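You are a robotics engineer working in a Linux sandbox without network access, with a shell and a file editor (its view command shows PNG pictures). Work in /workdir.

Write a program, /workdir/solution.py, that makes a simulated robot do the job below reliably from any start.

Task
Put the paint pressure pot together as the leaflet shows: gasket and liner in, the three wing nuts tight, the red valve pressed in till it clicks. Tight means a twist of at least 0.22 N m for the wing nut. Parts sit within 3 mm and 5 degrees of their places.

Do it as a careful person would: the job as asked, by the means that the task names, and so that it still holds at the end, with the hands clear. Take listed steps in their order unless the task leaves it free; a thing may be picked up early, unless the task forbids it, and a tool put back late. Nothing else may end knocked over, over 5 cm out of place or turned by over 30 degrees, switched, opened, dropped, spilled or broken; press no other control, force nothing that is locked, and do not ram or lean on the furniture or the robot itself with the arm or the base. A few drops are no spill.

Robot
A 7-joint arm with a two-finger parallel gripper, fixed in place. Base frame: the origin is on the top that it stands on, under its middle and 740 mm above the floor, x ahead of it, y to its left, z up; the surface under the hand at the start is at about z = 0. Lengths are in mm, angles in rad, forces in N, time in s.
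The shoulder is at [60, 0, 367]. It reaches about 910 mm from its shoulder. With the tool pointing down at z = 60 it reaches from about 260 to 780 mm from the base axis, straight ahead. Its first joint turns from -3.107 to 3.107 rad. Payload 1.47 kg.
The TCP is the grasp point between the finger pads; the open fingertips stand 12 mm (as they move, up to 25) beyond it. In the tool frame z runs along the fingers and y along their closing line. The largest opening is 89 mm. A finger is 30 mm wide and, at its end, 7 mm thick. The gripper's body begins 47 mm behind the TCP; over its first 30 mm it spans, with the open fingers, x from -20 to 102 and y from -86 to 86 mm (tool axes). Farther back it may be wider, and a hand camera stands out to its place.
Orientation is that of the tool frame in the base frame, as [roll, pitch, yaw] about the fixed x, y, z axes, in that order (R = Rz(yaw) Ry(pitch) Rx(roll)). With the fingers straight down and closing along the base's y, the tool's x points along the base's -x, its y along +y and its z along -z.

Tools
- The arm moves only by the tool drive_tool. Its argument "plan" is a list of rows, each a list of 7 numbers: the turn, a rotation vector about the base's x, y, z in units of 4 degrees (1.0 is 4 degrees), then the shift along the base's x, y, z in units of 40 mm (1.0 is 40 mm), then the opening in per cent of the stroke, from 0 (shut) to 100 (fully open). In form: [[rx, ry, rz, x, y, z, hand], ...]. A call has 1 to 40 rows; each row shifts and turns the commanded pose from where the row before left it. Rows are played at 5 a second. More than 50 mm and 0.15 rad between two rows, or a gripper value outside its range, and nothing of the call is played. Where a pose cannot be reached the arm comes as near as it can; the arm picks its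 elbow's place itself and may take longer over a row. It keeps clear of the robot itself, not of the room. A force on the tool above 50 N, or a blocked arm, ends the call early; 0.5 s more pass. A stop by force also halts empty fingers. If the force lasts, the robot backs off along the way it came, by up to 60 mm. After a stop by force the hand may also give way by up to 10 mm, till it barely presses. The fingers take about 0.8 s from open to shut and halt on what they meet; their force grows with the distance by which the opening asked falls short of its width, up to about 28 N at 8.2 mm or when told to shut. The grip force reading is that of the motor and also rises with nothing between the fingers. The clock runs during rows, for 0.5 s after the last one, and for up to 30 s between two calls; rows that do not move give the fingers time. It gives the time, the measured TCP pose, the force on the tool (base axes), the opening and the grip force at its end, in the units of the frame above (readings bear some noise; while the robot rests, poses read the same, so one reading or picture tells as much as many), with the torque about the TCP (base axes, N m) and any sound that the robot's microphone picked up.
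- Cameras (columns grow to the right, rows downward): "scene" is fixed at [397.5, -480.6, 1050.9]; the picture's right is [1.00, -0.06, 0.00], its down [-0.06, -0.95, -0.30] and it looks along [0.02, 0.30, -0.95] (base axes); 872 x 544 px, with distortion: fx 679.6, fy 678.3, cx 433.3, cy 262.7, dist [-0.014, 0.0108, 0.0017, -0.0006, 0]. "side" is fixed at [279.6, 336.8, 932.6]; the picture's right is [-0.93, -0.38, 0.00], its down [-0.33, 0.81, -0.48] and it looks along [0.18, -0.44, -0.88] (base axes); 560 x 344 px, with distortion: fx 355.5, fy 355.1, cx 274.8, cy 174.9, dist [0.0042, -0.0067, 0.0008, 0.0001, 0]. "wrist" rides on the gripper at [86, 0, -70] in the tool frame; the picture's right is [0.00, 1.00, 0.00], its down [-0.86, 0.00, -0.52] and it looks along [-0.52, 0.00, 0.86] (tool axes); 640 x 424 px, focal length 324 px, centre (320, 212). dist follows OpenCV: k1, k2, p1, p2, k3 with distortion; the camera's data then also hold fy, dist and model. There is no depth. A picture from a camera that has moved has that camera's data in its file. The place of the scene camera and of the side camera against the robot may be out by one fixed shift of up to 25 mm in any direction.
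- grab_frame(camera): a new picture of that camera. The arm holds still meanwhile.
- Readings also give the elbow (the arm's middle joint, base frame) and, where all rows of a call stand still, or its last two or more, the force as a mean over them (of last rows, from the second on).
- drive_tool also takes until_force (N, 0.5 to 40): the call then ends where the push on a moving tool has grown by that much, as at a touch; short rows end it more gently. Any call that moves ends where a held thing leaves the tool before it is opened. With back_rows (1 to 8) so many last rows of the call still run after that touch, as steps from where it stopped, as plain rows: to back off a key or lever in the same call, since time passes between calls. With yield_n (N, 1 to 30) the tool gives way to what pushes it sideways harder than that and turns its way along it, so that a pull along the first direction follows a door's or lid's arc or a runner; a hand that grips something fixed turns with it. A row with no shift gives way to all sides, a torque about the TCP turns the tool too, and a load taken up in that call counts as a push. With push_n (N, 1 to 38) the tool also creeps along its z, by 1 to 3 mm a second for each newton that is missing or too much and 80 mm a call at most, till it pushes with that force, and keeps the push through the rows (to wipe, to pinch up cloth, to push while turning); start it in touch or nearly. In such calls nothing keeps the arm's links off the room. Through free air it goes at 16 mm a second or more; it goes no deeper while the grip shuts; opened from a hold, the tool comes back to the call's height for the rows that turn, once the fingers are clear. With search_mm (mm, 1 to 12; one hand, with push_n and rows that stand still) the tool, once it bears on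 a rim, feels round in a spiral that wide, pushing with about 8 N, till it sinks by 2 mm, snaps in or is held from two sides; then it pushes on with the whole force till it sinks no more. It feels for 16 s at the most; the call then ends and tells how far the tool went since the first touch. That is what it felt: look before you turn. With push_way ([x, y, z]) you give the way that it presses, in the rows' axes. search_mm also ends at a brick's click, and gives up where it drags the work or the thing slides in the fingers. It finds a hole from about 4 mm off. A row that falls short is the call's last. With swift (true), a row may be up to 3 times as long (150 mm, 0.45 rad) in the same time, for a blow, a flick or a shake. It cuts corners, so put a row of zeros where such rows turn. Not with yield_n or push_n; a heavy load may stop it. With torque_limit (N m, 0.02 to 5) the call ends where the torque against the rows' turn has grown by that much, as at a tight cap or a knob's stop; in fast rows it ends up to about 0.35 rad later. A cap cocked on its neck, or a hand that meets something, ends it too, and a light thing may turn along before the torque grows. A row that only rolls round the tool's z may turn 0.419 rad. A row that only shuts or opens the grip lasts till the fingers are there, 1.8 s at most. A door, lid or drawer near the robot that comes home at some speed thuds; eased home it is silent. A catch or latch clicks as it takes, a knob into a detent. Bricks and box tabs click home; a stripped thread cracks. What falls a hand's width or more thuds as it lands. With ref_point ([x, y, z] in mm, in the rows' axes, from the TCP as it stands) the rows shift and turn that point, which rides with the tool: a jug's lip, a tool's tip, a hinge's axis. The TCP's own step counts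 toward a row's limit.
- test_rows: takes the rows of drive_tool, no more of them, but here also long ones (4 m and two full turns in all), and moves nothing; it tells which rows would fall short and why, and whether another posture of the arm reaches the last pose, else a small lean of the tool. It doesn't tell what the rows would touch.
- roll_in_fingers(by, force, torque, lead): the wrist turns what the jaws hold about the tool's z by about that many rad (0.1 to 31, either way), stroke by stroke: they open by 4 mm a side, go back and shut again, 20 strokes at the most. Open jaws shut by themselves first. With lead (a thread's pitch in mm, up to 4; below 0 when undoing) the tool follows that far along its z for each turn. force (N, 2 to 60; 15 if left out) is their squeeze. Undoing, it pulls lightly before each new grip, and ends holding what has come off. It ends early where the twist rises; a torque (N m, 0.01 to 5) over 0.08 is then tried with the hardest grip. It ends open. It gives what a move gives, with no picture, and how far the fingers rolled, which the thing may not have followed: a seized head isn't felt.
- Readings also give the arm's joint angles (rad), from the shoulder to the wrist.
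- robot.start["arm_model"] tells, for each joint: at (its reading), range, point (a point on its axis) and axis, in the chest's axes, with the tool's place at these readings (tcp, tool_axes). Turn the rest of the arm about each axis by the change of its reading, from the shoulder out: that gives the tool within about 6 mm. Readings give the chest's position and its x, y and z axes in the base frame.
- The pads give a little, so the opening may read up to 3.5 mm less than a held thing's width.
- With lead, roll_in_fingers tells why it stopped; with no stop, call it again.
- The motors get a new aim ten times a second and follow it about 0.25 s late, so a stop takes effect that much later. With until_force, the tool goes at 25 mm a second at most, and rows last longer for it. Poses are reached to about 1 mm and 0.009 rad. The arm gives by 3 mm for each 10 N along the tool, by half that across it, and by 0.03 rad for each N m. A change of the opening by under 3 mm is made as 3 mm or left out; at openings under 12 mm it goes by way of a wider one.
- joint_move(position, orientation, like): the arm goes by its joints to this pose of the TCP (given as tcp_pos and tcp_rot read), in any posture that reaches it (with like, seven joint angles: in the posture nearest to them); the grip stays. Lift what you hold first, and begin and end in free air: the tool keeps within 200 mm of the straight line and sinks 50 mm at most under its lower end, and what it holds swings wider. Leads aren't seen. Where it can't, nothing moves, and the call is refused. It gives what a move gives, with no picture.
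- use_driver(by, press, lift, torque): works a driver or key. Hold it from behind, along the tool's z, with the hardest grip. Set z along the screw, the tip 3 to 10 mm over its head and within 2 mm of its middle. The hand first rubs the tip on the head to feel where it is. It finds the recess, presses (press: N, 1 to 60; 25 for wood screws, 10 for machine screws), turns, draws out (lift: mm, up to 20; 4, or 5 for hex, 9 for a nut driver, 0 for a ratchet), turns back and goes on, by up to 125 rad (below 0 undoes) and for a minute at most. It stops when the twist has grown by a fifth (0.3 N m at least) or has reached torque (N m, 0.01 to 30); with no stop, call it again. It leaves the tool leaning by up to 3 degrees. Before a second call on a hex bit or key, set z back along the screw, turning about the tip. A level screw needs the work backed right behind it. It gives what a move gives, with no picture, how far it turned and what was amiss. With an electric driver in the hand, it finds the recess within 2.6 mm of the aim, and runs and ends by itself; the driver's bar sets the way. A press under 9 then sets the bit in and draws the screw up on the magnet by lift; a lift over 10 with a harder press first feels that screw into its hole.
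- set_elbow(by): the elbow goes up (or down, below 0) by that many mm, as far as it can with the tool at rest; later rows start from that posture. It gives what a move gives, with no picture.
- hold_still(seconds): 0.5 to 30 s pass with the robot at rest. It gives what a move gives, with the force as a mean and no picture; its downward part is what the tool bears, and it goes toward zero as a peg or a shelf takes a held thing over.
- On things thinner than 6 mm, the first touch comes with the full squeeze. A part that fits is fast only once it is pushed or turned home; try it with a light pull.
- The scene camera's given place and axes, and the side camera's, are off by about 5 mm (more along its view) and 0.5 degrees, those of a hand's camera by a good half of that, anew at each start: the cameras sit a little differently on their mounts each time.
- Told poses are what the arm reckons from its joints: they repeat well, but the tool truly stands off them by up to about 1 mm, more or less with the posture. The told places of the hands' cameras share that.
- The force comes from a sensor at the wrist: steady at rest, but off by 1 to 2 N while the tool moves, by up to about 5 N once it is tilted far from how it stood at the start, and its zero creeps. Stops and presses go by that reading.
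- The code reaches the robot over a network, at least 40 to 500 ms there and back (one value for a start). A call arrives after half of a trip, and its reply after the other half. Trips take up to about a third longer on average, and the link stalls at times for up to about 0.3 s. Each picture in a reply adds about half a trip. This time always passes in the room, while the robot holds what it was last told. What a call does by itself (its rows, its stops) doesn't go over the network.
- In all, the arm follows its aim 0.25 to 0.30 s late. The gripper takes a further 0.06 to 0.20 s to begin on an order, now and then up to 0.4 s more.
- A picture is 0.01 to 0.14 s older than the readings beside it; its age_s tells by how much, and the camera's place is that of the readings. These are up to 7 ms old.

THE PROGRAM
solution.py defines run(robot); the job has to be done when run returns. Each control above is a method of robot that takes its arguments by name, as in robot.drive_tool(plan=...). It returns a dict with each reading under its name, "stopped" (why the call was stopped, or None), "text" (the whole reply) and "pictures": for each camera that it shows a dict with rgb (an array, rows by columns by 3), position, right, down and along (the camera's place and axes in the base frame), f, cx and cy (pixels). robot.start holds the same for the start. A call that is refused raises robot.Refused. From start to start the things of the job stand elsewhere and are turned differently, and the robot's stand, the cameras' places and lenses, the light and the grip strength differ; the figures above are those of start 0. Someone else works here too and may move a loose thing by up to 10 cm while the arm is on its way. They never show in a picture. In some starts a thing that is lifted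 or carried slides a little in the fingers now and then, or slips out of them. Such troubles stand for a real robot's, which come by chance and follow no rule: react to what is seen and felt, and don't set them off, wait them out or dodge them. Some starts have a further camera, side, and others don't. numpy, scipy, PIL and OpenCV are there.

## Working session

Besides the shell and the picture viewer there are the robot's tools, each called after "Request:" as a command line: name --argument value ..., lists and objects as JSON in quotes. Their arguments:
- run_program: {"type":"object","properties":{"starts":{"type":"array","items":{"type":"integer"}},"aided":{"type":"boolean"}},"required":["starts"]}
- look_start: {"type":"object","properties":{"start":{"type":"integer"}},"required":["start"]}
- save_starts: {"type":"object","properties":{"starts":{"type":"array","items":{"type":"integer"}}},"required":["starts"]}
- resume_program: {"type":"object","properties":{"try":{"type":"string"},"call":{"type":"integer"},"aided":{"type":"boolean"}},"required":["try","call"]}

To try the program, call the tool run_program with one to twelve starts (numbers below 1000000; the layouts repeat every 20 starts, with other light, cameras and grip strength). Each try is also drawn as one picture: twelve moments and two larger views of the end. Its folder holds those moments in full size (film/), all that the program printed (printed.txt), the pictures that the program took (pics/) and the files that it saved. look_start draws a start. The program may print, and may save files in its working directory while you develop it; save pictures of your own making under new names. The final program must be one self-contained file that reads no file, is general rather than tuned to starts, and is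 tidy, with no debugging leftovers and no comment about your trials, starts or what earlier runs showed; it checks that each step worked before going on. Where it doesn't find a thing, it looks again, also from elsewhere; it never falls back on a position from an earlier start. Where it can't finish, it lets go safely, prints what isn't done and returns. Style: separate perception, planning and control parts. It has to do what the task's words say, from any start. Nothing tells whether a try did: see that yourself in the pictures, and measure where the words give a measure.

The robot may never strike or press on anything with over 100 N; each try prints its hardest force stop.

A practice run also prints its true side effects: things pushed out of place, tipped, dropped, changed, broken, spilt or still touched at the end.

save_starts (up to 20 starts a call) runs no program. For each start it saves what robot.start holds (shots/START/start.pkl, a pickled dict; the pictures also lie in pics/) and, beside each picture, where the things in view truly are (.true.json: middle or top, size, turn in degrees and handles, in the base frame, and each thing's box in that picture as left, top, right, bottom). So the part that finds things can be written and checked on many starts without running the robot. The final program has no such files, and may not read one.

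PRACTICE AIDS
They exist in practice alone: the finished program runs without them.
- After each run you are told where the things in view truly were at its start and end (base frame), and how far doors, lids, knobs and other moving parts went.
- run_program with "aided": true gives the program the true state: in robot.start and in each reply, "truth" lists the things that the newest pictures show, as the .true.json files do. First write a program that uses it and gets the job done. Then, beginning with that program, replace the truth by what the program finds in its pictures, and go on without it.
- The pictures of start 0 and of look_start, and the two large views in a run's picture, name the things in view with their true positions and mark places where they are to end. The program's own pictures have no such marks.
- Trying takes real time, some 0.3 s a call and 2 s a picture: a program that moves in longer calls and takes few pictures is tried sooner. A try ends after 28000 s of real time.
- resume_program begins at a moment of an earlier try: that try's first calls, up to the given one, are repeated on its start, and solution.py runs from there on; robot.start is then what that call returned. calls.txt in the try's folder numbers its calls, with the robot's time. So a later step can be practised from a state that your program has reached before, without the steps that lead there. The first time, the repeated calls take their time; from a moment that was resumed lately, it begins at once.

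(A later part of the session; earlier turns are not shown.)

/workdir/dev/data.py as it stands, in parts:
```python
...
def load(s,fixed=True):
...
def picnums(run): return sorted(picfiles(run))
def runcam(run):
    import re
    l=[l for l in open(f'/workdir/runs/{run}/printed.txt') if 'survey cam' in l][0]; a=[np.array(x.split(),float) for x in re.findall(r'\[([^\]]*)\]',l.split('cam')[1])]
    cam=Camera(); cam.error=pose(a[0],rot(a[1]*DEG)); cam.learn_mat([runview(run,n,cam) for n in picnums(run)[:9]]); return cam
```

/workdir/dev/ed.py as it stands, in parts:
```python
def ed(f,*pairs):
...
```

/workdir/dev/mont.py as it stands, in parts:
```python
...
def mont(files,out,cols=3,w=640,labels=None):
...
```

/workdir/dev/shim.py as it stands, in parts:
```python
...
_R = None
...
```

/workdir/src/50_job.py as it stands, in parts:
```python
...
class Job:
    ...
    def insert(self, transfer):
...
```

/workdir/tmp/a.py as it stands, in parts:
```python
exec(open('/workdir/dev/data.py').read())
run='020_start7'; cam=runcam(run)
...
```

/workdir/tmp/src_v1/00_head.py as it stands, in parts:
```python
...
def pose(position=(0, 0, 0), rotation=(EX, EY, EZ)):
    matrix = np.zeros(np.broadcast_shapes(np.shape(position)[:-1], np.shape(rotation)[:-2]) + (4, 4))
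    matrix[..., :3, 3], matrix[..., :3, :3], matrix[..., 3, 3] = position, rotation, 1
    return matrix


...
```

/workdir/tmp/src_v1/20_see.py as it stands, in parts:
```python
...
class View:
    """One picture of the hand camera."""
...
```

```bash
cd /workdir; for f in dev/shim.py dev/ed.py dev/brief.sh dev/build.sh dev/calls.py dev/replay.py dev/data.py dev/t_drop.py dev/t_survey.py dev/all.sh; do echo "=== $f"; cat $f; done; ls runs | tail -12; df -h . | tail -1
```

```text
=== dev/shim.py


# ---------------- development shim: logging, recording ----------------
import pickle as _pk, time as _tm, traceback as _tb, sys as _sys
np.set_printoptions(suppress=True, precision=1, linewidth=200)
_NAMES={'pressure pot':(POT,(0,0,68)),'black gasket':(GASKET,(0,0,2.6)),'cup':(LINER,(0,0,45.7)),'pot lid':(LID,(0,10,-8)),'nut':(NUT,(0,0,11.6)),'valve':(VALVE,(0,0,20)),'lid board':(LID_BOARD,(0,0,39)),'gasket board':(GASKET_BOARD,(0,0,8.7)),'leaflet':(LEAFLET,(0,0,133))}
class _Rec:
    def __init__(s, robot):
        s.r, s.start, s.Refused, s.log, s.truth, s.t, s.cpu = robot, robot.start, robot.Refused, [], [], 0, _tm.process_time()
    def __getattr__(s, name):
        def call(**k):
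            w = _tm.time()
            try: o = getattr(s.r, name)(**k)
            except s.Refused as e:
                s.log.append((name, k, str(e))); _say('REFUSED', name, e); raise
            s.log.append((name, k, {**o, 'wall': _tm.time() - w, 'pictures': {c: {a: b for a, b in p.items() if a != 'rgb'} for c, p in (o.get('pictures') or {}).items()}}))
            s.t = o.get('time_s', s.t)
            if name == 'grab_frame': s.truth = o.get('truth') or []
            else:
                ex = [l[:170] for l in o['text'].split('\n') if l.split(':')[0] not in ('time_s','tcp_pos','tcp_rot','ft_force','moment','gripper_width','grip_force','joint angles','elbow','chest position','chest axes','mean force','truth') and not l.startswith('joints allow') and 'as much as was asked' not in l and l.strip()]
                if ex: _say('  !', name, ex)
            return o
        return call
_R = None
_T0 = _tm.time()
def _say(*a): print('[%d %.0fs c%.0f w%.0f]' % (len(_R.log), _R.t, _tm.process_time() - _R.cpu, _tm.time() - _T0), *a, flush=True)
def _desc(t, P=None):
    P = t.pose if P is None else P; s = '%s %s T%.1f Y%.0f s%.2f' % (t.model.name, P[:3, 3], tilt(P) / DEG, np.arctan2(P[1, 0], P[0, 0]) / DEG, t.support)
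    c = [(apply(P @ spin(k * 2 * np.pi / 3 * (m is LID)), off) - u['centre'], u) for u in _R.truth for n, (m, off) in _NAMES.items() if m is t.model and u['name'].endswith(n) for k in range(3)]
    if c: e, u = min(c, key=lambda c: norm(c[0])); s += ' | err %s T%s Y%s' % (e, u['tilt'], u['yaw'])
    return s
def _wrap(owner, name, after):
    f = getattr(owner, name) if not isinstance(owner, dict) else owner[name]
    def g(*a, **k):
        r = f(*a, **k); m = after(r, *a, **k)
        if m: _say(name, m)
        return r
    owner.__setitem__(name, g) if isinstance(owner, dict) else setattr(owner, name, g)
def _tr(r, p, part, t, *a): return 'NONE' if r is None else 'w%.0f cost %.2f lean %.0f/%.0f tipz %.1f lift %s goal %s' % (r.handle.width, r.cost, lean_of(t.pose @ r.grasp) / DEG, lean_of(r.goal @ r.grasp) / DEG, apply(r.grasp, EZ * fingertip(r.handle.width))[2], r.lift, r.goal[:3, 3])
_wrap(Job, 'survey', lambda r, j: 'cam %s %s\n   ' % (j.driver.camera.error[:3, 3], rotvec(j.driver.camera.error[:3, :3]) / DEG) + '\n   '.join(_desc(t).split('|')[0] for t in j.bench.fixtures[1:] + [j.bench.pot] + j.bench.loose))
_wrap(Bench, 'place', lambda r, b, t, v: '%dv ' % len(v) + _desc(t))
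_wrap(Bench, 'place_pot', lambda r, b, v, **k: (not r or _VERBOSE) and '%s %dv ' % (r, len(v)) + _desc(b.pot))
_wrap(Bench, 'still_there', lambda r, *a: not r and 'NO')
_wrap(Planner, 'to_seat', _tr); _wrap(Planner, 'to_mat', _tr)
_wrap(globals(), 'see_in_hand', lambda r, v, m, h: 'd %s r %s w%.1f ' % (r.middle - apply(h, m.middle), rotvec(r.pose[:3, :3] @ h[:3, :3].T) / DEG, v.opening) + _desc(r, v.tool @ r.pose))
_wrap(Job, 'take', lambda r, j, *a: 'w %.1f f %.1f' % (j.driver.width, j.driver.reading['grip_force']))
_wrap(Driver, 'move', lambda r, d, t, step=20, **k: (not r or gap(d.tool, t)[0] > 2) and '%s left %s F %s' % (r, (d.tool - t)[:3, 3], d.reading['ft_force']))
_tw = []
_wrap(Driver, 'roll', lambda r, d, *a, **k: _tw.append('%.2f%s%.2f' % (d.joints[6], ':' if r else '!', d.twist)))
def _tight(r, j, n): m = ' '.join(_tw); _tw.clear(); return m
_wrap(Job, 'tighten', _tight)
_wrap(Job, 'reach_nut', lambda r, j, n: _tw.append('(%.2f:%.2f)' % (j.driver.joints[6], j.driver.twist)))
_VERBOSE = True
_run = run
def run(robot):
    global _R
    _R = _Rec(robot)
    try: _run(_R)
    except Exception: _tb.print_exc(file=_sys.stdout)
    _say('end')
    if type(robot).__name__ != 'Replay': _pk.dump(({k: v for k, v in robot.start.items() if k != 'pictures'}, _R.log), open('log.pkl', 'wb'))
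=== dev/ed.py
def ed(f,*pairs):
    p='/workdir/src/'+f if '/' not in f else f; s=open(p).read()
    for a,b in zip(pairs[::2],pairs[1::2]):
        if isinstance(a,tuple):
            i=s.index(a[0]); j=s.index(a[1],i+1) if a[1] else len(s); s=s[:i]+b+s[j:]
        else:
            assert s.count(a)==1,(s.count(a),a); s=s.replace(a,b)
    open(p,'w').write(s)
=== dev/brief.sh
f=/workdir/runs/$1/trace.txt; [ -f $f ] || f=/workdir/runs/$1/printed.txt
grep -v -e 'stops so far' -e 'place_pot True' -e 'torque grew' -e '] take w' $f | sed -e 's/  */ /g' -e 's/ c[0-9]* w[0-9]*\]/]/' -e 's/wing nut/nut/' -e 's/ lift \[ 0. 0. [0-9.]*\]//' -e 's/ goal .*//' | cut -c1-${2:-150}
=== dev/build.sh
cd /workdir; cat src/*.py > solution.py; [ "$1" = final ] || cat dev/shim.py >> solution.py; python3 -m py_compile solution.py && wc -l solution.py
=== dev/calls.py
import pickle,sys,numpy as np
np.set_printoptions(suppress=True,precision=2,linewidth=200)
s,log=pickle.load(open(f'/workdir/runs/{sys.argv[1]}/log.pkl','rb'))
for a,b in zip(sys.argv[2::2],sys.argv[3::2]):
  for i in range(int(a)-1,int(b)):
    n,k,o=log[i]
    if isinstance(o,str): print(i+1,n,{a:np.round(b,2) for a,b in k.items()},o); continue
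    if n=='grab_frame': print(i+1,'pic',[(u['name'][-9:],*u['centre'][:2],u['yaw']) for u in o.get('truth') or [] if u['name'][-9:] in('lid board','ssure pot','t leaflet')]); continue
    print(i+1,n[:5],len(k.get('plan',[])) or np.round(k.get('position',[])),o['time_s'],o['tcp_pos'],np.array(o['joint angles']),o['gripper_width'],o['ft_force'],o['moment'][2],(o['stopped'] or '')[:30])
=== dev/replay.py
"""python3 -i style helper: replay a run's log through that run's own solution.py up to a call; gives the namespace and job."""
import sys,pickle,glob,cv2,os,json
import numpy as np
class Stop(BaseException): pass
class Replay:
    class Refused(Exception): pass
    def __init__(s,run,upto=None):
        s.start,s.log=pickle.load(open(f'/workdir/runs/{run}/log.pkl','rb')); s.i=0; s.upto=upto or len(s.log)
        s.pics=[f for f in sorted(glob.glob(f'/workdir/runs/{run}/pics/*_wrist.png'),key=lambda f:(len(f),f))][1:]
    def __getattr__(s,name):
        def call(**k):
            if s.i>=s.upto: raise Stop
            n,a,o=s.log[s.i]; s.i+=1
            if n!=name: print('DIVERGED at',s.i,n,name); raise Stop
            if isinstance(o,str): raise s.Refused(o)
            if n=='grab_frame': o['pictures']['wrist']['rgb']=cv2.imread(s.pics.pop(0))[:,:,::-1]
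            return o
        return call
def replay(run,upto,source=None):
    import types
    m=types.ModuleType('sol'); sys.modules['sol']=m
    exec(compile(open(source or f'/workdir/runs/{run}/solution.py').read(),'sol','exec'),m.__dict__)
    jobs=[]; init=m.Job.__init__
    def i2(j,r): init(j,r); jobs.append(j)
    m.Job.__init__=i2
    try: m.run(Replay(run,upto))
    except Stop: pass
    return m,jobs[0]
=== dev/data.py
import sys,glob,pickle,time,os
sys.path.insert(0,'/workdir/dev')
os.environ['OPENBLAS_NUM_THREADS']='1'
_t=time.time()
for _f in sorted(glob.glob('/workdir/src/*.py')): exec(compile(open(_f).read(),_f,'exec'))
cv2.setNumThreads(1)
from mont import mont
np.set_printoptions(suppress=True,precision=2,linewidth=170)
ALL=[12]+[s for s in range(20,40) if s!=32]
FIX=pickle.load(open('/workdir/tmp/fix.pkl','rb'))
NAMES={'pressure pot':(POT,(0,0,68)),'black gasket':(GASKET,(0,0,2.6)),'cup':(LINER,(0,0,45.7)),'pot lid':(LID,(0,10,-8)),'nut':(NUT,(0,0,11.6)),'valve':(VALVE,(0,0,20)),'lid board':(LID_BOARD,(0,0,39)),'gasket board':(GASKET_BOARD,(0,0,8.7)),'leaflet':(LEAFLET,(0,0,133))}
def true_things(truths):
    o=[]
    for t in truths:
        for n,(m,off) in NAMES.items():
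            if t['name'].endswith(n):
                R=rot(EZ*t['yaw']*DEG)@rot(EX*t['tilt']*DEG*(t['tilt']==180)); th=Thing(m,pose(np.array(t['centre'])-R@off,R)); th.t=t; th.off=np.array(off,float)
                if not any(u.model is m and norm(u.middle-th.middle)<6 for u in o): o.append(th)
    return o
def load(s,fixed=True):
    d=s if isinstance(s,str) else sorted(glob.glob(f'/workdir/runs/00[4-7]_start{s}'))[0]
    cam=Camera(); vs=[]; T=[]
    if fixed: cam.error=FIX[s if not isinstance(s,str) else 0]
    for x in pickle.load(open(d+'/shots.pkl','rb')):
        if 'dist' in x['pic']: continue
        v=View(x['pic'],cam,pose(x['p'],x['R']),x['w']); v.tag=x['tag']; v.rgb=x['pic']['rgb']; v.truth=x['truth']; vs.append(v); T+=x['truth'] or []
    cam.learn_mat(vs[:9])
    return vs,true_things(T)
def overlay(v,things,size=480,pad=12,others=()):
    cov=v.cover(others)
    uv=np.vstack([v.project(apply(t.pose,t.model.points[Finder._edges(t.model,t.pose,v,cov)]))[0] for t in things]+[v.project(things[0].middle)[0][None]])
    c=(uv.min(0)+uv.max(0))/2; h=np.ptp(uv,axis=0).max()/2+pad; k=size/2/h
    M=np.array([[-k,0,size/2+k*c[0]],[0,-k,size/2+k*c[1]]]); im=cv2.warpAffine(v.rgb[:,:,::-1].copy(),M,(size,size),flags=cv2.INTER_CUBIC)
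    for p in uv@M[:,:2].T+M[:,2]: cv2.circle(im,(int(p[0]*16),int(p[1]*16)),16,(255,0,255),-1,cv2.LINE_AA,4)
    return im
import json
@functools.lru_cache(None)
def picfiles(run):
    fs=sorted(glob.glob(f'/workdir/runs/{run}/pics/*_wrist.png'),key=lambda f:(len(f),f)); ns=[int(l.split()[0]) for l in open(f'/workdir/runs/{run}/calls.txt') if 'grab' in l]
    return dict(zip(ns[::-1],fs[::-1]))
def runview(run,n,cam,opening=89):
    f=picfiles(run)[n]; p=json.load(open(f[:-4]+'.json')); p['rgb']=cv2.imread(f)[:,:,::-1]
    v=View(p,cam,pose(),opening); v.tool=v.told@inverse(CAMERA); v.rgb=p['rgb']; v.n=n; return v
def picnums(run): return sorted(picfiles(run))
def runcam(run):
    import re
    l=[l for l in open(f'/workdir/runs/{run}/printed.txt') if 'survey cam' in l][0]; a=[np.array(x.split(),float) for x in re.findall(r'\[([^\]]*)\]',l.split('cam')[1])]
    cam=Camera(); cam.error=pose(a[0],rot(a[1]*DEG)); cam.learn_mat([runview(run,n,cam) for n in picnums(run)[:9]]); return cam
=== dev/t_drop.py
from t_plan import *
rng=np.random.default_rng(int(sys.argv[1]))
def stable(m):
    H=ConvexHull(m.points); com={NUT:9.3,LID:12,VALVE:22,LINER:39,GASKET:2.2}[m]*EZ
    up=unit(rng.normal(size=3)); P=m.points[H.vertices]-com
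    for k in range(400):
        c=unit(up+rng.normal(size=(30,3))*0.05*0.99**k); h=-(c@P.T).min(1)
        if h.min()< -(P@up).min(): up=c[h.argmin()]
    return rot(EZ*rng.uniform(0,7))@swing(up,EZ)
for it in range(int(sys.argv[2])):
    s=rng.choice(ALL); b=bench_of(s); arm=Arm(pickle.load(open(f'/workdir/shots/{s}/start.pkl','rb')))
    order=[GASKET,LINER,LID,NUT,VALVE]; m=[NUT,NUT,NUT,LID,LINER,VALVE,GASKET][it%7]; part=PARTS[m]; k=0
    for t in b.loose:
        if order.index(t.model)<order.index(m):
            t.pose=b.pot.pose@(STUDS[k] if t.model is NUT else pose())@pose(EZ*PARTS[t.model].seat); k+=t.model is NUT
    t=rng.choice([t for t in b.loose if t.model is m]); seat=b.pot.pose@(STUDS[rng.integers(3)] if m is NUT else pose())@pose(EZ*part.seat); p0=t.middle
    while True:
        p=(p0+(b.pot.middle-p0)*rng.uniform()+rng.normal(size=3)*40)*[1,1,0]; t.pose=pose(p)@m.resting(stable(m))
        if any(o.distance((p+4*EZ)[None])[0]<-3 for o in b.fixtures): t.pose=shifted(t.pose,8*EZ)
        elif b.pot.distance((p+6*EZ)[None])[0]<-3: t.pose=shifted(t.pose,12.5*EZ)
        if min(o.distance(t.hull).min() for o in b.things(t))>-0.5: break
    o='%s %d T%.0f z%.0f pot%.0f r%.0f'%(m.name.split()[-1],s,tilt(t.pose)/DEG,t.hull[:,2].min(),norm((t.middle-b.pot.middle)[:2]),norm((t.middle-arm.shoulder)[:2])); t0=time.time()
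    P=Planner(arm,b.mat,b.things(t))
    for _ in range(4):
        tr=P.to_seat(part,t,seat)
        if tr: o+=' | SEAT '+describe(arm,t,tr).split('tipz')[0]; break
        tr=P.to_mat(part,t); o+=' | MAT '+describe(arm,t,tr).split('tipz')[0]
        if not tr: break
        t.pose=tr.goal; o+='T%.0f'%(tilt(t.pose)/DEG)
        if tilt(t.pose)<30*DEG: t.pose=pose(t.middle*[1,1,0])
    print(o,'%.0fs'%(time.time()-t0),flush=True)
=== dev/t_survey.py
from data import *
BENCH=((20,960),(-800,700))
def err(f,T): 
    u=min((u for u in T if u.model is f.model),key=lambda u:norm(apply(f.pose,u.off)-u.t['centre']),default=None)
    if u is None: return -1
    return mismatch(f.model,f.pose,u.pose) if not u.t['tilt'] else norm(apply(f.pose,u.off)-u.t['centre'])
def show(n,fits,T,t0): print('  ',n,'%.1fs'%(time.time()-t0),' '.join('%.2f/%.0f'%(f.support,err(f,T))+('T%.0f'%(tilt(f.pose)/DEG) if tilt(f.pose)>.1 else '') for f in fits),flush=True)
if __name__=='__main__':
  for s in [int(a) for a in sys.argv[1:]] or ALL:
    vs,T=load(s,False); sv=vs[:9]; known=[Thing(ROBOT_FOOT,pose())]; print(s)
    for m,lifts,n in((LEAFLET,(0,),3),(POT,(0,),2),(GASKET,(0,8,17),4),(LINER,(0,8),4),(LID,(13,),4),(LID_BOARD,(0,),3),(GASKET_BOARD,(0,),3),(VALVE,(0,8,21),3),(NUT,(0,8),12)):
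        t0=time.time(); fits=Finder(sv,known).find(m,BENCH,lifts,peaks=n,wanted=3 if m is NUT else 1); show(m.name,fits,T,t0)
        if fits[0].support<0.6 and len(m.tilts):
            t0=time.time(); fits=sorted(fits+Finder(sv,known).find(m,BENCH,(0,9,18),np.r_[0,m.tilts],peaks=n,wanted=3 if m is NUT else 1),key=lambda f:-f.support); show(' any',fits,T,t0)
        known.append(fits[0])
        if m is POT:
            t0=time.time(); F=Finder([v for v in vs if v.tag in('pot','survey')],[]); p=F.refine(POT,fits[0].pose,8,LEVEL,True); p=F.refine(POT,p.pose,3,LEVEL,True); show('cal',[p],T,t0); e=inverse(FIX[s])@vs[0].camera.error; print('   ',e[:3,3],rotvec(e[:3,:3])/DEG)
            known[1:]=[Finder(sv,[]).refine(LEAFLET,known[1].pose,10,LEVEL),p]; show('leaf',known[1:2],T,t0)
=== dev/all.sh
python3 $1 12 20 21 22 23 24 25 26 27 28 > /workdir/tmp/o1 2>&1 &  python3 $1 29 30 31 33 34 35 36 37 38 39 > /workdir/tmp/o2 2>&1; wait
cat /workdir/tmp/o1 /workdir/tmp/o2 | awk '/^[0-9]/{s=$1;next}{print $1,$2,s,$0}' | sed 's/  */ /g' | sort -s -k1,1 | cut -d' ' -f3- | cut -c1-${2:-110}
013_start0
014_start0
015_start0
016_start0
017_start0
018_start5
019_start2
019_start9
020_start0
020_start12
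020_start16
020_start7
/dev/vda        252G  2.8G   79G   4% /
```

View /workdir/start0/pics/000_scene.png

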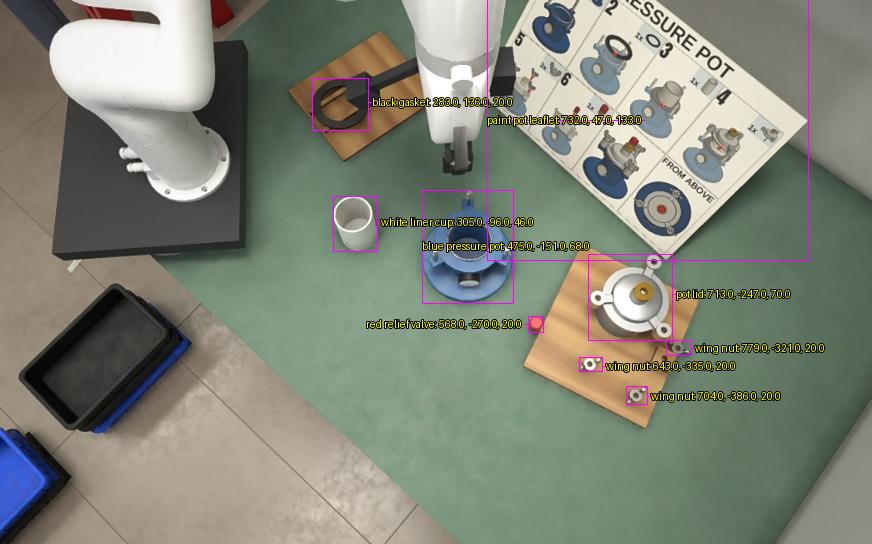

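```bash
cd /workdir; cat > /tmp/e.py <<'EOF'
exec(open('/workdir/dev/ed.py').read())
ed('/workdir/dev/shim.py',
"def _say(*a): print('[%d %.0fs c%.0f w%.0f]' % (len(_R.log), _R.t, _tm.process_time() - _R.cpu, _tm.time() - _T0), *a, flush=True)",
"""_OUT = _sys.stdout
_print = print
def _say(*a): _print('[%d %.0fs c%.0f w%.0f]' % (len(_R.log), _R.t, _tm.process_time() - _R.cpu, _tm.time() - _T0), *a, flush=True, file=_OUT)
def print(*a):
    _say(*a)
    if _OUT is not _sys.stdout and not a[0].startswith('Done'): _print(*a)""",
"'as much as was asked' not in l and l.strip()]","'as much as was asked' not in l and 'stops so far' not in l and 'torque grew' not in l and l.strip()]",
"    global _R\n","    global _R, _OUT\n    if type(robot).__name__ != 'Replay': _OUT = open('trace.txt', 'w')\n",
"    except Exception: _tb.print_exc(file=_sys.stdout)","    except Exception: print(_tb.format_exc())")
ed('/workdir/dev/data.py',
("@functools.lru_cache(None)\ndef picfiles","def picnums"),
'''@functools.lru_cache(None)
def runlog(run): return pickle.load(open(f'/workdir/runs/{run}/log.pkl','rb'))
@functools.lru_cache(None)
def picfiles(run):
    fs=sorted(glob.glob(f'/workdir/runs/{run}/pics/*_wrist.png'),key=lambda f:(len(f),f)); ns=[i+1 for i,c in enumerate(runlog(run)[1]) if c[0]=='grab_frame']
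    return dict(zip(ns[::-1],fs[::-1]))
def runview(run,n,cam):
    s,log=runlog(run); p=dict(log[n-1][2]['pictures']['wrist']); p['rgb']=cv2.imread(picfiles(run)[n])[:,:,::-1]
    r=next((c[2] for c in log[:n][::-1] if c[0]!='grab_frame' and not isinstance(c[2],str)),s)
    v=View(p,cam,pose(r['tcp_pos'],Rotation.from_euler('xyz',r['tcp_rot']).as_matrix()),r['gripper_width']); v.rgb=p['rgb']; v.n=n; v.truth=log[n-1][2].get('truth'); v.joints=np.array(r['joint angles']); return v
''',
"l=[l for l in open(f'/workdir/runs/{run}/printed.txt') if","l=[l for l in open(sorted(glob.glob(f'/workdir/runs/{run}/[pt]r[ia]*.txt'))[-1]) if")
EOF
python3 /tmp/e.py; cat dev/mont.py; ls runs/020_start7; ls runs/020_start7/pics | wc -l; sh dev/brief.sh 020_start7 130 | head -120
```

```text
import cv2,sys,numpy as np
def mont(files,out,cols=3,w=640,labels=None):
    ims=[]
    for i,f in enumerate(files):
        im=cv2.imread(f) if isinstance(f,str) else f
        h=int(im.shape[0]*w/im.shape[1]); im=cv2.resize(im,(w,h),interpolation=cv2.INTER_AREA if w<im.shape[1] else cv2.INTER_CUBIC)
        l=labels[i] if labels else (f[-40:] if isinstance(f,str) else str(i))
        cv2.putText(im,l,(4,14),0,0.45,(0,255,255),1); ims.append(im)
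    H=max(i.shape[0] for i in ims)
    rows=(len(ims)+cols-1)//cols
    M=np.zeros((rows*H,cols*w,3),np.uint8)
    for i,im in enumerate(ims): M[i//cols*H:i//cols*H+im.shape[0],i%cols*w:i%cols*w+w]=im
    cv2.imwrite(out,M)
if __name__=='__main__':
    mont(sys.argv[4:],sys.argv[1],int(sys.argv[2]),int(sys.argv[3]))
calls.txt
film
film.png
log.pkl
pics
printed.txt
solution.py
290
[27 40s] survey cam [ 2.7 -1.2 -1.4] [ 0.2 -0.2 -0.1]
 leaflet [391.7 491.6 -0. ] T0.0 Y-1 s0.85 
 lid board [708.9 192. -0. ] T0.0 Y1 s0.94 
 gasket board [204. 233.2 0. ] T0.0 Y-33 s0.78 
 pot [467.1 135. -0. ] T0.0 Y107 s0.82 
 gasket [179.6 195.9 17.5] T0.2 Y-2 s0.85 
 liner [257.8 311.9 8.9] T0.2 Y16 s0.92 
 lid [709.1 224.6 66.7] T8.0 Y113 s0.32 
 lid [271.7 396.1 49.7] T92.2 Y-4 s0.32 
 valve [541.6 17.1 0.6] T1.9 Y6 s0.81 
 nut [852.3 50.6 -0.6] T1.9 Y164 s0.77 
 nut [757.9 61.3 -0.1] T3.5 Y78 s0.70 
 nut [189.1 397. -0.8] T80.5 Y2 s0.66 
 nut [749.9 320.3 9.7] T67.2 Y2 s0.59 
Done: finding the parts.
[34 73s] place 2v gasket [179.6 196. 17. ] T0.0 Y-3 s0.76 | err [-0.4 0. -0.4] T0 Y-33.0
[34 73s] to_seat w18 cost 0.60 lean 10/10 tipz -1.7
[44 91s] see_in_hand d [ 0.1 -0.1 -0.2] r [-0.2 -1.7 1.1] w17.6 gasket [468. 134.7 152.4] T1.5 Y-164 s0.24 | err [3.1 0.7 9. ] T15
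[48 96s] see_in_hand d [ 0.1 -0. 0.6] r [-0.3 -1.1 0.9] w17.6 gasket [467. 134.8 113.1] T1.2 Y-165 s0.19 | err [2. 0.8 7.7] T14 Y1
[52 102s] move False left [-0.2 0.5 21.9] F [-1.2, -0.6, 0.3]
[56 106s] move False left [ 0.6 0.1 20.8] F [-0.4, -0.1, -0.2]
[59 110s] move False left [-0.6 -0.2 21.2] F [-0.6, -0.4, 0.3]
[63 115s] move False left [ 0.2 0.3 18.8] F [-0.4, -0.3, -0.1]
[67 119s] move False left [-0.3 0.3 20.2] F [-0.3, -0.3, -0.1]
[71 124s] move False left [-0.3 0.5 19.6] F [-0.1, 0.1, -0.2]
[75 129s] move False left [ 0.5 0.4 17. ] F [-0.5, -0.3, -0.1]
[77 130s] see_in_hand d [ 1.8 -0. -0.6] r [-1.1 -4.3 1.3] w17.2 gasket [468.1 133.7 152.9] T4.5 Y-166 s0.40 | err [ 3.3 -0.4 6.5] 
[81 134s] see_in_hand d [0. 0.1 0.3] r [-0.6 -0.1 0.4] w17.2 gasket [467.2 134.3 152.2] T0.6 Y-166 s0.43 | err [ 3.2 -0.7 5.8] T8 
[86 140s] see_in_hand d [-1.6 -0. 0.6] r [-0.3 -2. -0. ] w17.2 gasket [465.2 134.6 113.3] T2.0 Y-166 s0.34 | err [1.3 0.6 4.9] T7 
[90 146s] move False left [-0.6 -0.1 12.4] F [-0.2, -0.4, -0.5]
[97 156s] place 2v gasket [466.3 135. 92. ] T0.0 Y-165 s0.78 | err [-0.7 0. -0.4] T0 Y166.0
Done: the gasket.
[101 164s] place 2v liner [257.6 311.6 8. ] T0.0 Y27 s0.93 | err [-0.4 -0.4 -0.3] T0 Y-91.0
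[101 164s] to_seat w58 cost 0.03 lean 0/0 tipz 73.0
[111 182s] see_in_hand d [-5.1 -0.1 4.4] r [-0.5 -1.3 -2.3] w57.2 liner [462.5 131.8 149. ] T1.2 Y-11 s0.46 | err [-4.8 -2.5 -3.3]
[114 184s] see_in_hand d [ 4.9 -0.4 -3.8] r [ 0.4 0.9 -0.5] w57.2 liner [471.5 137.4 156.5] T0.8 Y-10 s0.83 | err [-0.9 -0. 0.2] T
[118 188s] see_in_hand d [-0.3 0.1 -0.6] r [ 0.2 0. -0.1] w57.2 liner [466.7 135.6 153.8] T0.5 Y-10 s0.82 | err [-1.3 0.2 0.5] T1 
[123 195s] see_in_hand d [ 0.5 -0.1 -0.1] r [-0.1 -0. 0. ] w57.2 liner [467. 135.2 107.9] T0.3 Y-11 s0.82 | err [-0.8 0.2 0.6] T0 
[124 202s] move False left [-0.2 0.2 9.8] F [-0.3, -0.4, 0.3]
[131 213s] place 2v liner [467.7 135.7 18.1] T0.0 Y-7 s0.91 | err [-0.3 0.7 -0.2] T0 Y-133.0
Done: the liner.
[135 222s] place 2v lid [773.9 287.1 46. ] T57.0 Y-0 s0.61 | err [-0.2 0.9 -0.5] T57 Y144.0
[140 238s] place 4v lid [773.8 287. 46. ] T56.9 Y-0 s0.63 | err [-0.3 0.7 -0.5] T57 Y144.0
[140 238s] to_seat w26 cost 2.17 lean 30/70 tipz 41.8
[151 267s] REFUSED joint_move it found no way there; nothing moved
Trying again: the arm finds no clear way.
[154 273s] see_in_hand d [ 0.2 -0.5 0.4] r [ 0.1 -0. -0.5] w25.6 lid [432.7 306.4 85.2] T56.6 Y14 s0.80 | err [-0.3 0.8 0.1] T56 Y
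[156 278s] move False left [0.3 0.3 9.7] F [0.5, -0.5, -2.1]
[165 291s] place 2v lid [437.6 301.9 39.7] T55.8 Y21 s0.69 | err [-1. -0. 0.3] T56 Y150.0
[171 303s] place 4v lid [437.5 301.8 39.7] T55.7 Y21 s0.68 | err [-1.1 -0.1 0.3] T56 Y150.0
[171 303s] to_seat w26 cost 0.80 lean 32/30 tipz 28.9
[184 329s] see_in_hand d [-0. -0.1 1.2] r [-0.1 -0.3 -0.1] w26.0 lid [466.6 135.6 216.5] T0.3 Y107 s0.68 | err [-0.1 0.8 -0.5] T0 
[184 329s] place_pot False 1v pot [467.3 135.1 -0. ] T0.0 Y107 s0.82 | err [-0.7 0.1 -0. ] T0 Y-13.0
[190 340s] place_pot False 2v pot [467.3 135.1 -0. ] T0.0 Y107 s0.82 | err [-0.7 0.1 -0. ] T0 Y-13.0
[198 355s] place_pot False 2v pot [467.3 135.1 -0. ] T0.0 Y107 s0.82 | err [-0.7 0.1 -0. ] T0 Y-13.0
Trying again: the pot is not where it was.
[202 362s] see_in_hand d [-0.4 -0.7 -0.8] r [ 0.2 -0.5 -0.1] w26.0 lid [425.7 294.7 85.6] T56.0 Y-166 s0.63 | err [-1.2 0.3 -0.6] 
[204 368s] move False left [ 0.5 -0.3 10. ] F [-0.3, -0.3, -2.3]
[215 383s] place 2v lid [433.1 290.4 39.6] T55.7 Y97 s0.74 | err [-1. 0.5 0.2] T56 Y-32.0
[221 396s] place 4v lid [432.7 290.4 39.6] T55.6 Y97 s0.77 | err [-1.3 0.5 0.2] T56 Y-32.0
[221 396s] to_seat w26 cost 0.51 lean 27/30 tipz 28.9
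[231 416s] REFUSED joint_move it found no way there; nothing moved
[233 427s] REFUSED joint_move it found no way there; nothing moved
[236 437s] see_in_hand d [-0.1 0. 1.3] r [-0.6 -0.1 -0.2] w25.6 lid [466.4 135.5 216.3] T0.4 Y-12 s0.65 | err [-0.3 0.7 -0.7] T0 Y
[236 437s] place_pot False 1v pot [467.3 135.1 -0. ] T0.0 Y107 s0.82 | err [-0.7 0.1 -0. ] T0 Y-13.0
[243 447s] place_pot False 2v pot [467.3 135.1 -0. ] T0.0 Y107 s0.82 | err [-0.7 0.1 -0. ] T0 Y-13.0
[249 457s] place_pot False 2v pot [467.3 135.1 -0. ] T0.0 Y107 s0.82 | err [-0.7 0.1 -0. ] T0 Y-13.0
Trying again: the pot is not where it was.
[251 461s] REFUSED joint_move it found no way there; nothing moved
[253 467s] see_in_hand d [-0.4 -0.1 -0. ] r [ 0.1 -0.7 0.2] w25.6 lid [ 513.6 -109.9 85.2] T56.0 Y45 s0.64 | err [-0.2 0. 0. ] T56
[255 472s] move False left [-0.1 0.5 10. ] F [1.5, -0.5, -3.0]
[267 490s] place 2v lid [ 513.2 -116.8 39.6] T55.2 Y35 s0.69 | err [-0.5 0.1 0.1] T55 Y-93.0
[273 503s] place 4v lid [ 513.2 -116.8 39.6] T55.2 Y35 s0.73 | err [-0.5 0.1 0.1] T55 Y-93.0
[273 503s] to_seat w26 cost 0.48 lean 25/30 tipz 28.9
[291 537s] see_in_hand d [0.7 0.3 1.1] r [-0.6 0.4 -0.7] w25.6 lid [467.4 135.3 216.2] T0.3 Y-12 s0.68 | err [-0.2 0.6 -0.7] T0 Y-
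[291 537s] place_pot False 1v pot [467.3 135.1 -0. ] T0.0 Y107 s0.82 | err [-0.7 0.1 -0. ] T0 Y-13.0
[296 546s] place_pot False 2v pot [467.3 135.1 -0. ] T0.0 Y107 s0.82 | err [-0.7 0.1 -0. ] T0 Y-13.0
[301 554s] place_pot False 2v pot [467.3 135.1 -0. ] T0.0 Y107 s0.82 | err [-0.7 0.1 -0. ] T0 Y-13.0
Trying again: the pot is not where it was.
[303 559s] REFUSED joint_move it found no way there; nothing moved
[305 565s] see_in_hand d [-0.9 -0.4 -0.6] r [ 0.1 -0.3 -0.1] w25.6 lid [ 512.6 -109.4 84.9] T56.3 Y46 s0.65 | err [-1.2 0.6 -0.2] 
[307 570s] move False left [ 0.6 0.2 10.2] F [1.4, -0.3, -2.9]
[318 587s] place 2v lid [ 513.5 -116.5 39.6] T55.3 Y36 s0.70 | err [-1.2 0.5 0.2] T55 Y-92.0
[324 600s] place 4v lid [ 513.7 -116.6 39.5] T55.2 Y36 s0.73 | err [-1. 0.5 0.1] T55 Y-92.0
[324 600s] to_seat w26 cost 0.50 lean 27/30 tipz 28.9
[334 620s] see_in_hand d [0.4 0.1 0.5] r [-0.6 0.4 -0.3] w25.6 lid [466.8 135.4 216.1] T0.4 Y-12 s0.67 | err [-0.8 0.6 -0.8] T0 Y-
[334 620s] place_pot False 1v pot [467.3 135.1 -0. ] T0.0 Y107 s0.82 | err [-0.7 0.1 -0. ] T0 Y-13.0
[341 630s] place_pot False 2v pot [467.3 135.1 -0. ] T0.0 Y107 s0.82 | err [-0.7 0.1 -0. ] T0 Y-13.0
[347 640s] place_pot False 2v pot [467.3 135.1 -0. ] T0.0 Y107 s0.82 | err [-0.7 0.1 -0. ] T0 Y-13.0
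Trying again: the pot is not where it was.
[350 646s] see_in_hand d [ 0.4 -0.8 -0. ] r [-0.1 -0.5 -0. ] w25.6 lid [426.2 295.6 85.1] T56.2 Y106 s0.61 | err [-0.7 0.2 -0.1] T
[352 652s] move False left [-0.5 -1. 10. ] F [-0.2, 0.3, -1.6]
[363 667s] place 2v lid [432.6 289.8 39.5] T55.0 Y95 s0.75 | err [-1.3 -0.2 0. ] T55 Y-33.0
[369 680s] place 4v lid [432.7 289.7 39.6] T55.2 Y95 s0.76 | err [-1.2 -0.3 0.1] T55 Y-33.0
[369 680s] to_seat w26 cost 0.51 lean 25/30 tipz 28.9
[379 702s] see_in_hand d [1.1 0.4 0.9] r [-0.9 0.7 -0.1] w25.6 lid [467.3 135.2 215.5] T0.8 Y-12 s0.69 | err [-0.2 0.4 -0.4] T1 Y-
[384 710s] see_in_hand d [-0.1 0.1 0.2] r [-0.1 -0.1 0. ] w25.6 lid [466.7 135.2 144.8] T0.2 Y-13 s0.66 | err [-0. 0.3 -0.1] T0 Y-
[387 718s] move False left [ 0.2 -0.1 2.9] F [-2.6, 0.4, -1.9]
[394 727s] place 2v lid [467.8 135.1 97. ] T0.0 Y-13 s0.82 | err [-0.9 0.3 -0. ] T0 Y-133.0
Done: the lid.
[399 738s] place 2v nut [852.4 50.5 0. ] T0.0 Y164 s0.79 | err [-0.6 0.5 -0.4] T0 Y164.0
[399 738s] to_seat w18 cost 0.83 lean 30/30 tipz 7.1
[411 762s] see_in_hand d [ 1.1 -0.3 -0.1] r [-0.5 -0.5 -0.4] w17.2 nut [413. 118.1 145.1] T0.8 Y-178 s0.69 | err [0.1 0.3 0.7] T0 
[415 768s] move False left [-0.5 1.1 3.6] F [1.3, 1.7, -2.0]
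[422 780s] place 2v nut [411.5 117.8 126.2] T0.0 Y179 s0.80 | err [-0.5 -0.2 -0.2] T0 Y179.0
[443 863s] place 2v nut [411. 117.9 119.5] T0.0 Y-127 s0.73 | err [-1. 0.9 0.1] T0 Y53.0
[449 875s] place 2v nut [757.8 62.2 0. ] T0.0 Y78 s0.78 | err [-1.2 0.2 -0.4] T0 Y78.0
[449 875s] to_seat w18 cost 0.20 lean 0/0 tipz 2.5
[459 893s] see_in_hand d [ 1.2 -0.2 -0.1] r [ 0. 0.8 -1.1] w17.2 nut [509.3 94.8 144.5] T0.6 Y-27 s0.39 | err [ 0.2 -0.1 0.1] T0 Y
[463 900s] move False left [ 1.1 -0.8 2.4] F [2.7, 0.1, -1.1]
[470 909s] place 2v nut [508.7 95.4 125.7] T0.0 Y-33 s0.77 | err [-0.3 0.4 -0.7] T0 Y-33.0
[490 989s] place 2v nut [508.1 94.7 119.5] T0.0 Y142 s0.73 | err [-0.9 0.7 -0.9] T0 Y-38.0
[498 1007s] place 2v nut [269.8 399.6 7.8] T15.4 Y170 s0.27 | err [-142.4 278.7 -112. ] T0 Y52.0
[525 1054s] place 2v nut [710.1 116.9 8. ] T0.0 Y101 s0.79 | err [-0.9 -0.1 -0.4] T0 Y101.0
[525 1054s] to_seat w18 cost 0.20 lean 0/0 tipz 2.5
[535 1074s] see_in_hand d [ 1.2 -0.4 -0.5] r [-0.4 -0.4 0.8] w17.2 nut [478.7 191.9 144.4] T0.6 Y-149 s0.70 | err [-0.3 1.1 1. ] T
[537 1079s] move False left [0.4 0.2 3.3] F [0.0, 0.3, 0.8]
[544 1089s] place 2v nut [479.1 190.9 125.5] T0.0 Y-153 s0.74 | err [-0.9 -0.1 -0.9] T0 Y-153.0
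[564 1167s] place 2v nut [478.5 191.2 120. ] T0.0 Y-95 s0.71 | err [-0.5 0.2 -0.4] T0 Y-94.0
[568 1175s] place 2v nut [410. 117.5 119.3] T0.0 Y-127 s0.74 | err [-1. 0.5 -0.1] T0 Y53.0
```

```bash
cd /workdir/dev; cat > /tmp/v.py <<'EOF'
import sys; sys.path.insert(0,'/workdir/dev')
from data import *
run=sys.argv[1]; cam=runcam(run); ns=[int(a) for a in sys.argv[2:]]
ns=[min(picnums(run),key=lambda k:abs(k-n)) for n in ns]
mont([picfiles(run)[n] for n in ns],'/workdir/tmp/a.jpg',3,520,[str(n) for n in ns])
EOF
cp /tmp/v.py v.py; python3 v.py 020_start7 44 48 111 184 190 198 236 379 459
```

```text
(no output)
```

View /workdir/tmp/a.jpg

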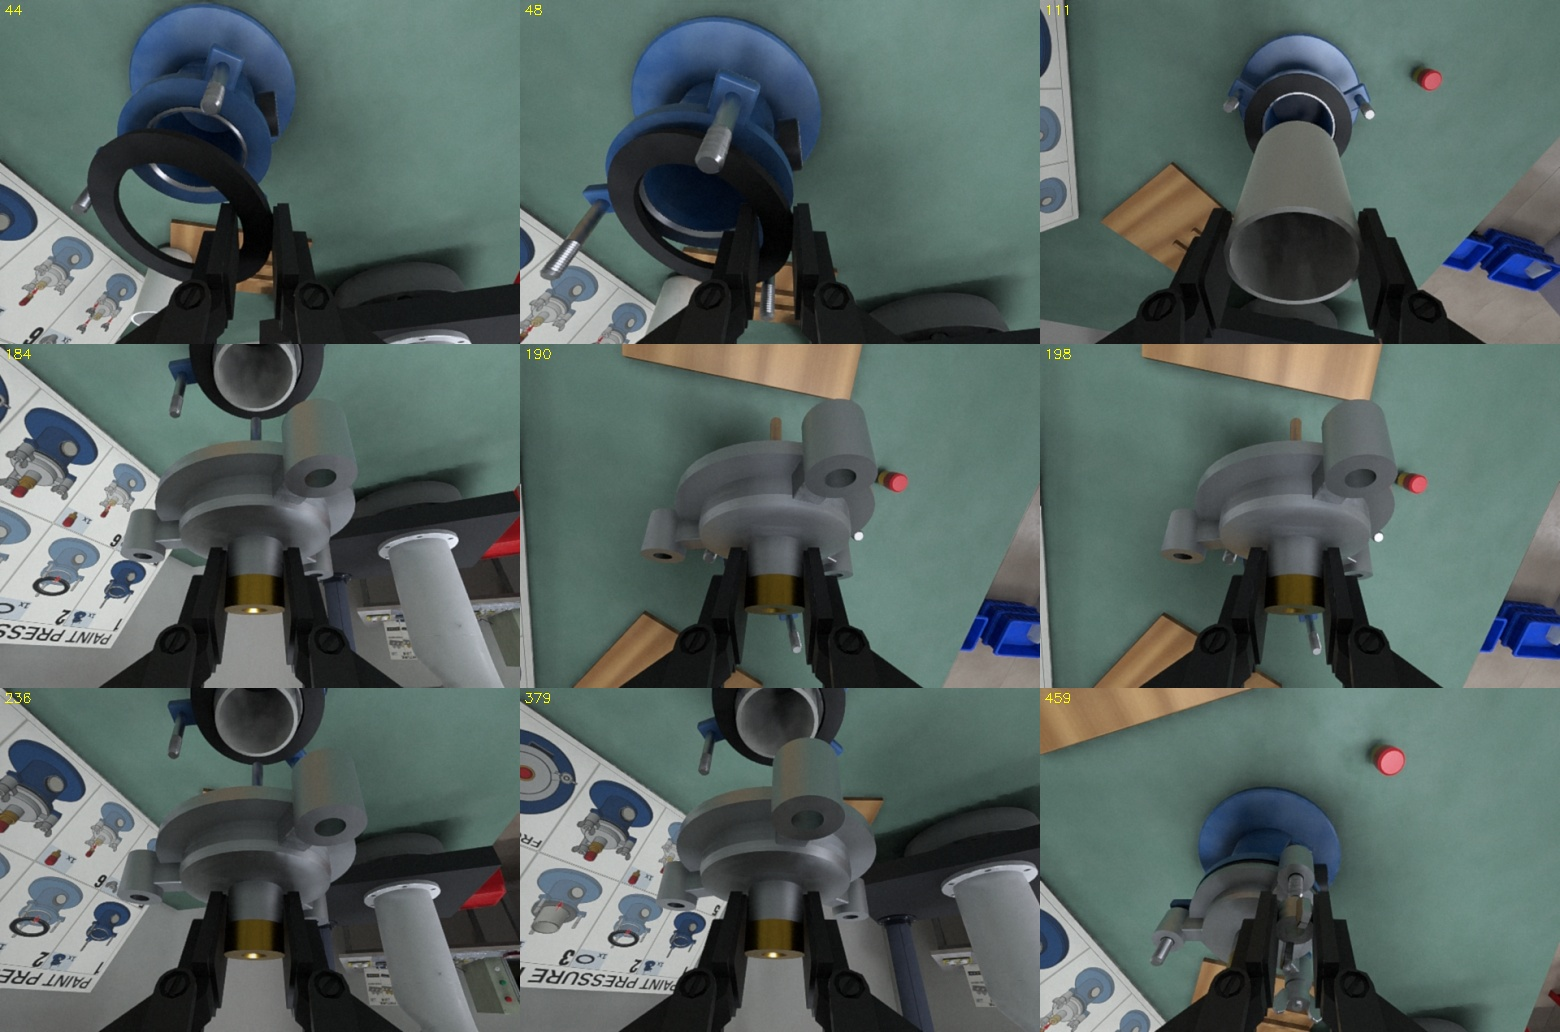

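```bash
cd /workdir; for r in 020_start12 020_start7 020_start0; do grep -h '\] tighten' runs/$r/printed.txt | cut -c1-260; done; python3 - <<'EOF'
import pickle,glob,numpy as np
np.set_printoptions(suppress=True,precision=2,linewidth=200)
d=[]
for f in sorted(glob.glob('runs/020*/log.pkl')):
    s,log=pickle.load(open(f,'rb')); last=s
    for i,(n,k,o) in enumerate(log):
        if n=='joint_move':
            if isinstance(o,str): print(f[9:16],i+1,np.array(last['joint angles']),np.array(k['like']),np.round(last['tcp_pos']),np.round(k['position']))
            else: d.append(np.abs(np.array(o['joint angles'])-k['like']).max())
        if n!='grab_frame' and not isinstance(o,str): last=o
print(len(d),np.percentile(d,[50,90,99,100])); print(s['arm_model']['range'])
EOF
```

```text
[427 1011s c128 w1518] tighten (0.60:0.00) (-0.34:0.00) (-1.85:-0.01) (-1.72:-0.01) 1.67:0.07 -1.29:-0.02 -1.03!-0.12 -0.99:0.21 -0.94:0.25 -0.90:0.29 -0.85:0.17 -0.80:0.21 -0.75:0.26 -0.70:0.28 -0.66:0.32
[457 1076s c129 w1708] tighten (-1.66:-0.01) 1.86:0.01 -1.25:-0.01 -0.22!-0.12 -0.18:0.22 -0.14:0.21 -0.08:0.18 -0.04:0.22 0.02:0.19 0.06:0.23 0.11:0.22 0.16:0.23 0.20:0.27 0.25:0.27 0.45!0.01 0.47:0.78
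[483 1141s c131 w1888] tighten (0.07:-0.01) 1.84:0.03 -1.29:-0.01 1.84:0.02 -1.27:-0.01 -0.14!-0.20 -0.11:0.26 -0.07:0.28 -0.02:0.26 0.03:0.32
[497 1166s c133 w1927] tighten (-1.03:-0.01) -0.65!-0.08 -0.63:0.51
[510 1192s c135 w1970] tighten (0.09:-0.01) 0.47!-0.08 0.49:0.73
[525 1221s c138 w2006] tighten (-0.36:-0.01) 0.05!-0.19 0.08:0.24 0.13:0.31
[580 1209s c142 w1803] tighten (0.36:0.01) (0.77:0.01) (-0.04:0.00) (-0.60:0.01) 1.87:0.05 -1.28:0.01 0.83!-0.13 0.85:0.37
[609 1279s c145 w2019] tighten (0.85:0.01) 1.83:0.03 -1.15:0.00 1.73:0.03 -1.27:0.01 1.72:0.24 -1.27:-0.01 -1.25!-0.20 -1.22:0.27 -1.17:0.27 -1.12:0.33
[639 1354s c147 w2228] tighten (-1.05:0.00) 1.72:0.02 -1.25:0.01 1.70:-0.02 -1.26:0.01 0.53!-0.20 0.56:0.20 0.61:0.24 0.66:0.24 0.70:0.29 0.76:0.30 0.80:0.29 0.85:0.32
[657 1385s c148 w2279] tighten (0.48:0.01) 1.13!-0.14 1.16:0.26 1.21:0.32 1.25:0.24 1.31:0.36
[671 1413s c151 w2320] tighten (-1.62:0.01) -1.24!-0.24 -1.21:0.18 -1.17:0.45
[685 1438s c154 w2358] tighten (0.56:0.01) 0.94!-0.21 0.97:0.26 1.01:0.33
[512 1084s c225 w1755] tighten (0.42:0.01) (-0.17:0.00) (0.11:0.00) (-0.40:0.00) 1.83:0.03 -1.27:-0.01 1.83:0.17 -1.26:-0.01 -1.24!-0.18 -1.21:0.22 -1.16:0.30 -1.11:0.38
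[530 1119s c229 w1867] tighten (-1.65:-0.01) 0.16!-0.23 0.18:0.24 0.23:0.27 0.27:0.30 0.32:0.27 0.36:0.30 0.41:0.32
[550 1164s c231 w1987] tighten (-0.88:0.00) 1.78:0.03 -1.26:-0.01 0.77!-0.12 0.80:0.21 0.85:0.29 0.90:0.17 0.95:0.32
[563 1184s c233 w2019] tighten (-1.56:-0.01) -1.17!-0.22 -1.13:0.31
[577 1207s c236 w2059] tighten (0.19:-0.01) 0.58!-0.17 0.61:0.27 0.65:0.33
[592 1230s c239 w2102] tighten (0.59:0.00) 0.98!-0.25 1.01:0.12 1.06:0.30 1.10:0.36
start12 23 [-0.15 -0.3   0.29  2.86  1.15  0.14  1.25] [ 0.01 -0.38  0.61  3.02  2.31 -0.38  0.96] [432.  -5. 215.] [285. -44. 187.]
start12 27 [ 0.11 -0.51  0.48  2.95  2.41 -0.51  0.78] [-0.56 -0.43  1.15  2.99  2.55 -0.18  0.75] [299. -43. 233.] [285. -44. 162.]
start12 33 [ 0.11 -0.55  0.47  2.9   2.44 -0.58  0.7 ] [-0.56 -0.43  1.15  2.99  2.55 -0.18  0.75] [307. -40. 260.] [285. -44. 162.]
start12 356 [-1.29  0.08 -0.1   2.96 -1.23  0.15  0.83] [-1.04 -0.78 -0.09  3.   -0.28  0.92  0.07] [ 134. -217.   69.] [ 134. -218.  219.]
start7/ 151 [ 0.49  0.98 -0.02  0.91 -0.35  0.85 -0.24] [-0.15  0.51  0.03  1.71  0.77  1.89 -2.5 ] [785. 323. 269.] [472. 128. 307.]
start7/ 231 [ 0.39  0.32  0.08  2.69 -0.41 -0.34 -0.41] [ 0.61 -0.45 -0.02  2.51  0.16  0.63 -0.81] [413. 257. 114.] [412. 256. 375.]
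start7/ 233 [-1.52  0.76  2.24  2.47 -0.76  0.81 -0.13] [0.16 0.23 0.01 1.49 0.25 1.88 0.52] [413. 256. 375.] [472. 133. 418.]
start7/ 251 [-0.47 -0.15  0.11  2.76 -0.67 -0.    0.  ] [-0.11  0.32 -0.04  2.76  0.26 -0.47 -0.72] [ 473. -108.  225.] [ 474. -108.  118.]
start7/ 303 [-0.17 -0.16 -0.07  2.75  0.17  0.08 -0.54] [-0.35  0.27  0.02  2.74 -0.18 -0.34 -0.28] [ 474. -109.  226.] [ 474. -109.  119.]
779 [0.02 0.09 0.26 0.65]
[[-3.05433, 3.05433], [-2.02458, 2.05949], [-3.05433, 3.05433], [-0.05236, 3.15905], [-3.05433, 3.05433], [-1.65806, 3.10669], [-3.05433, 3.05433]]
```

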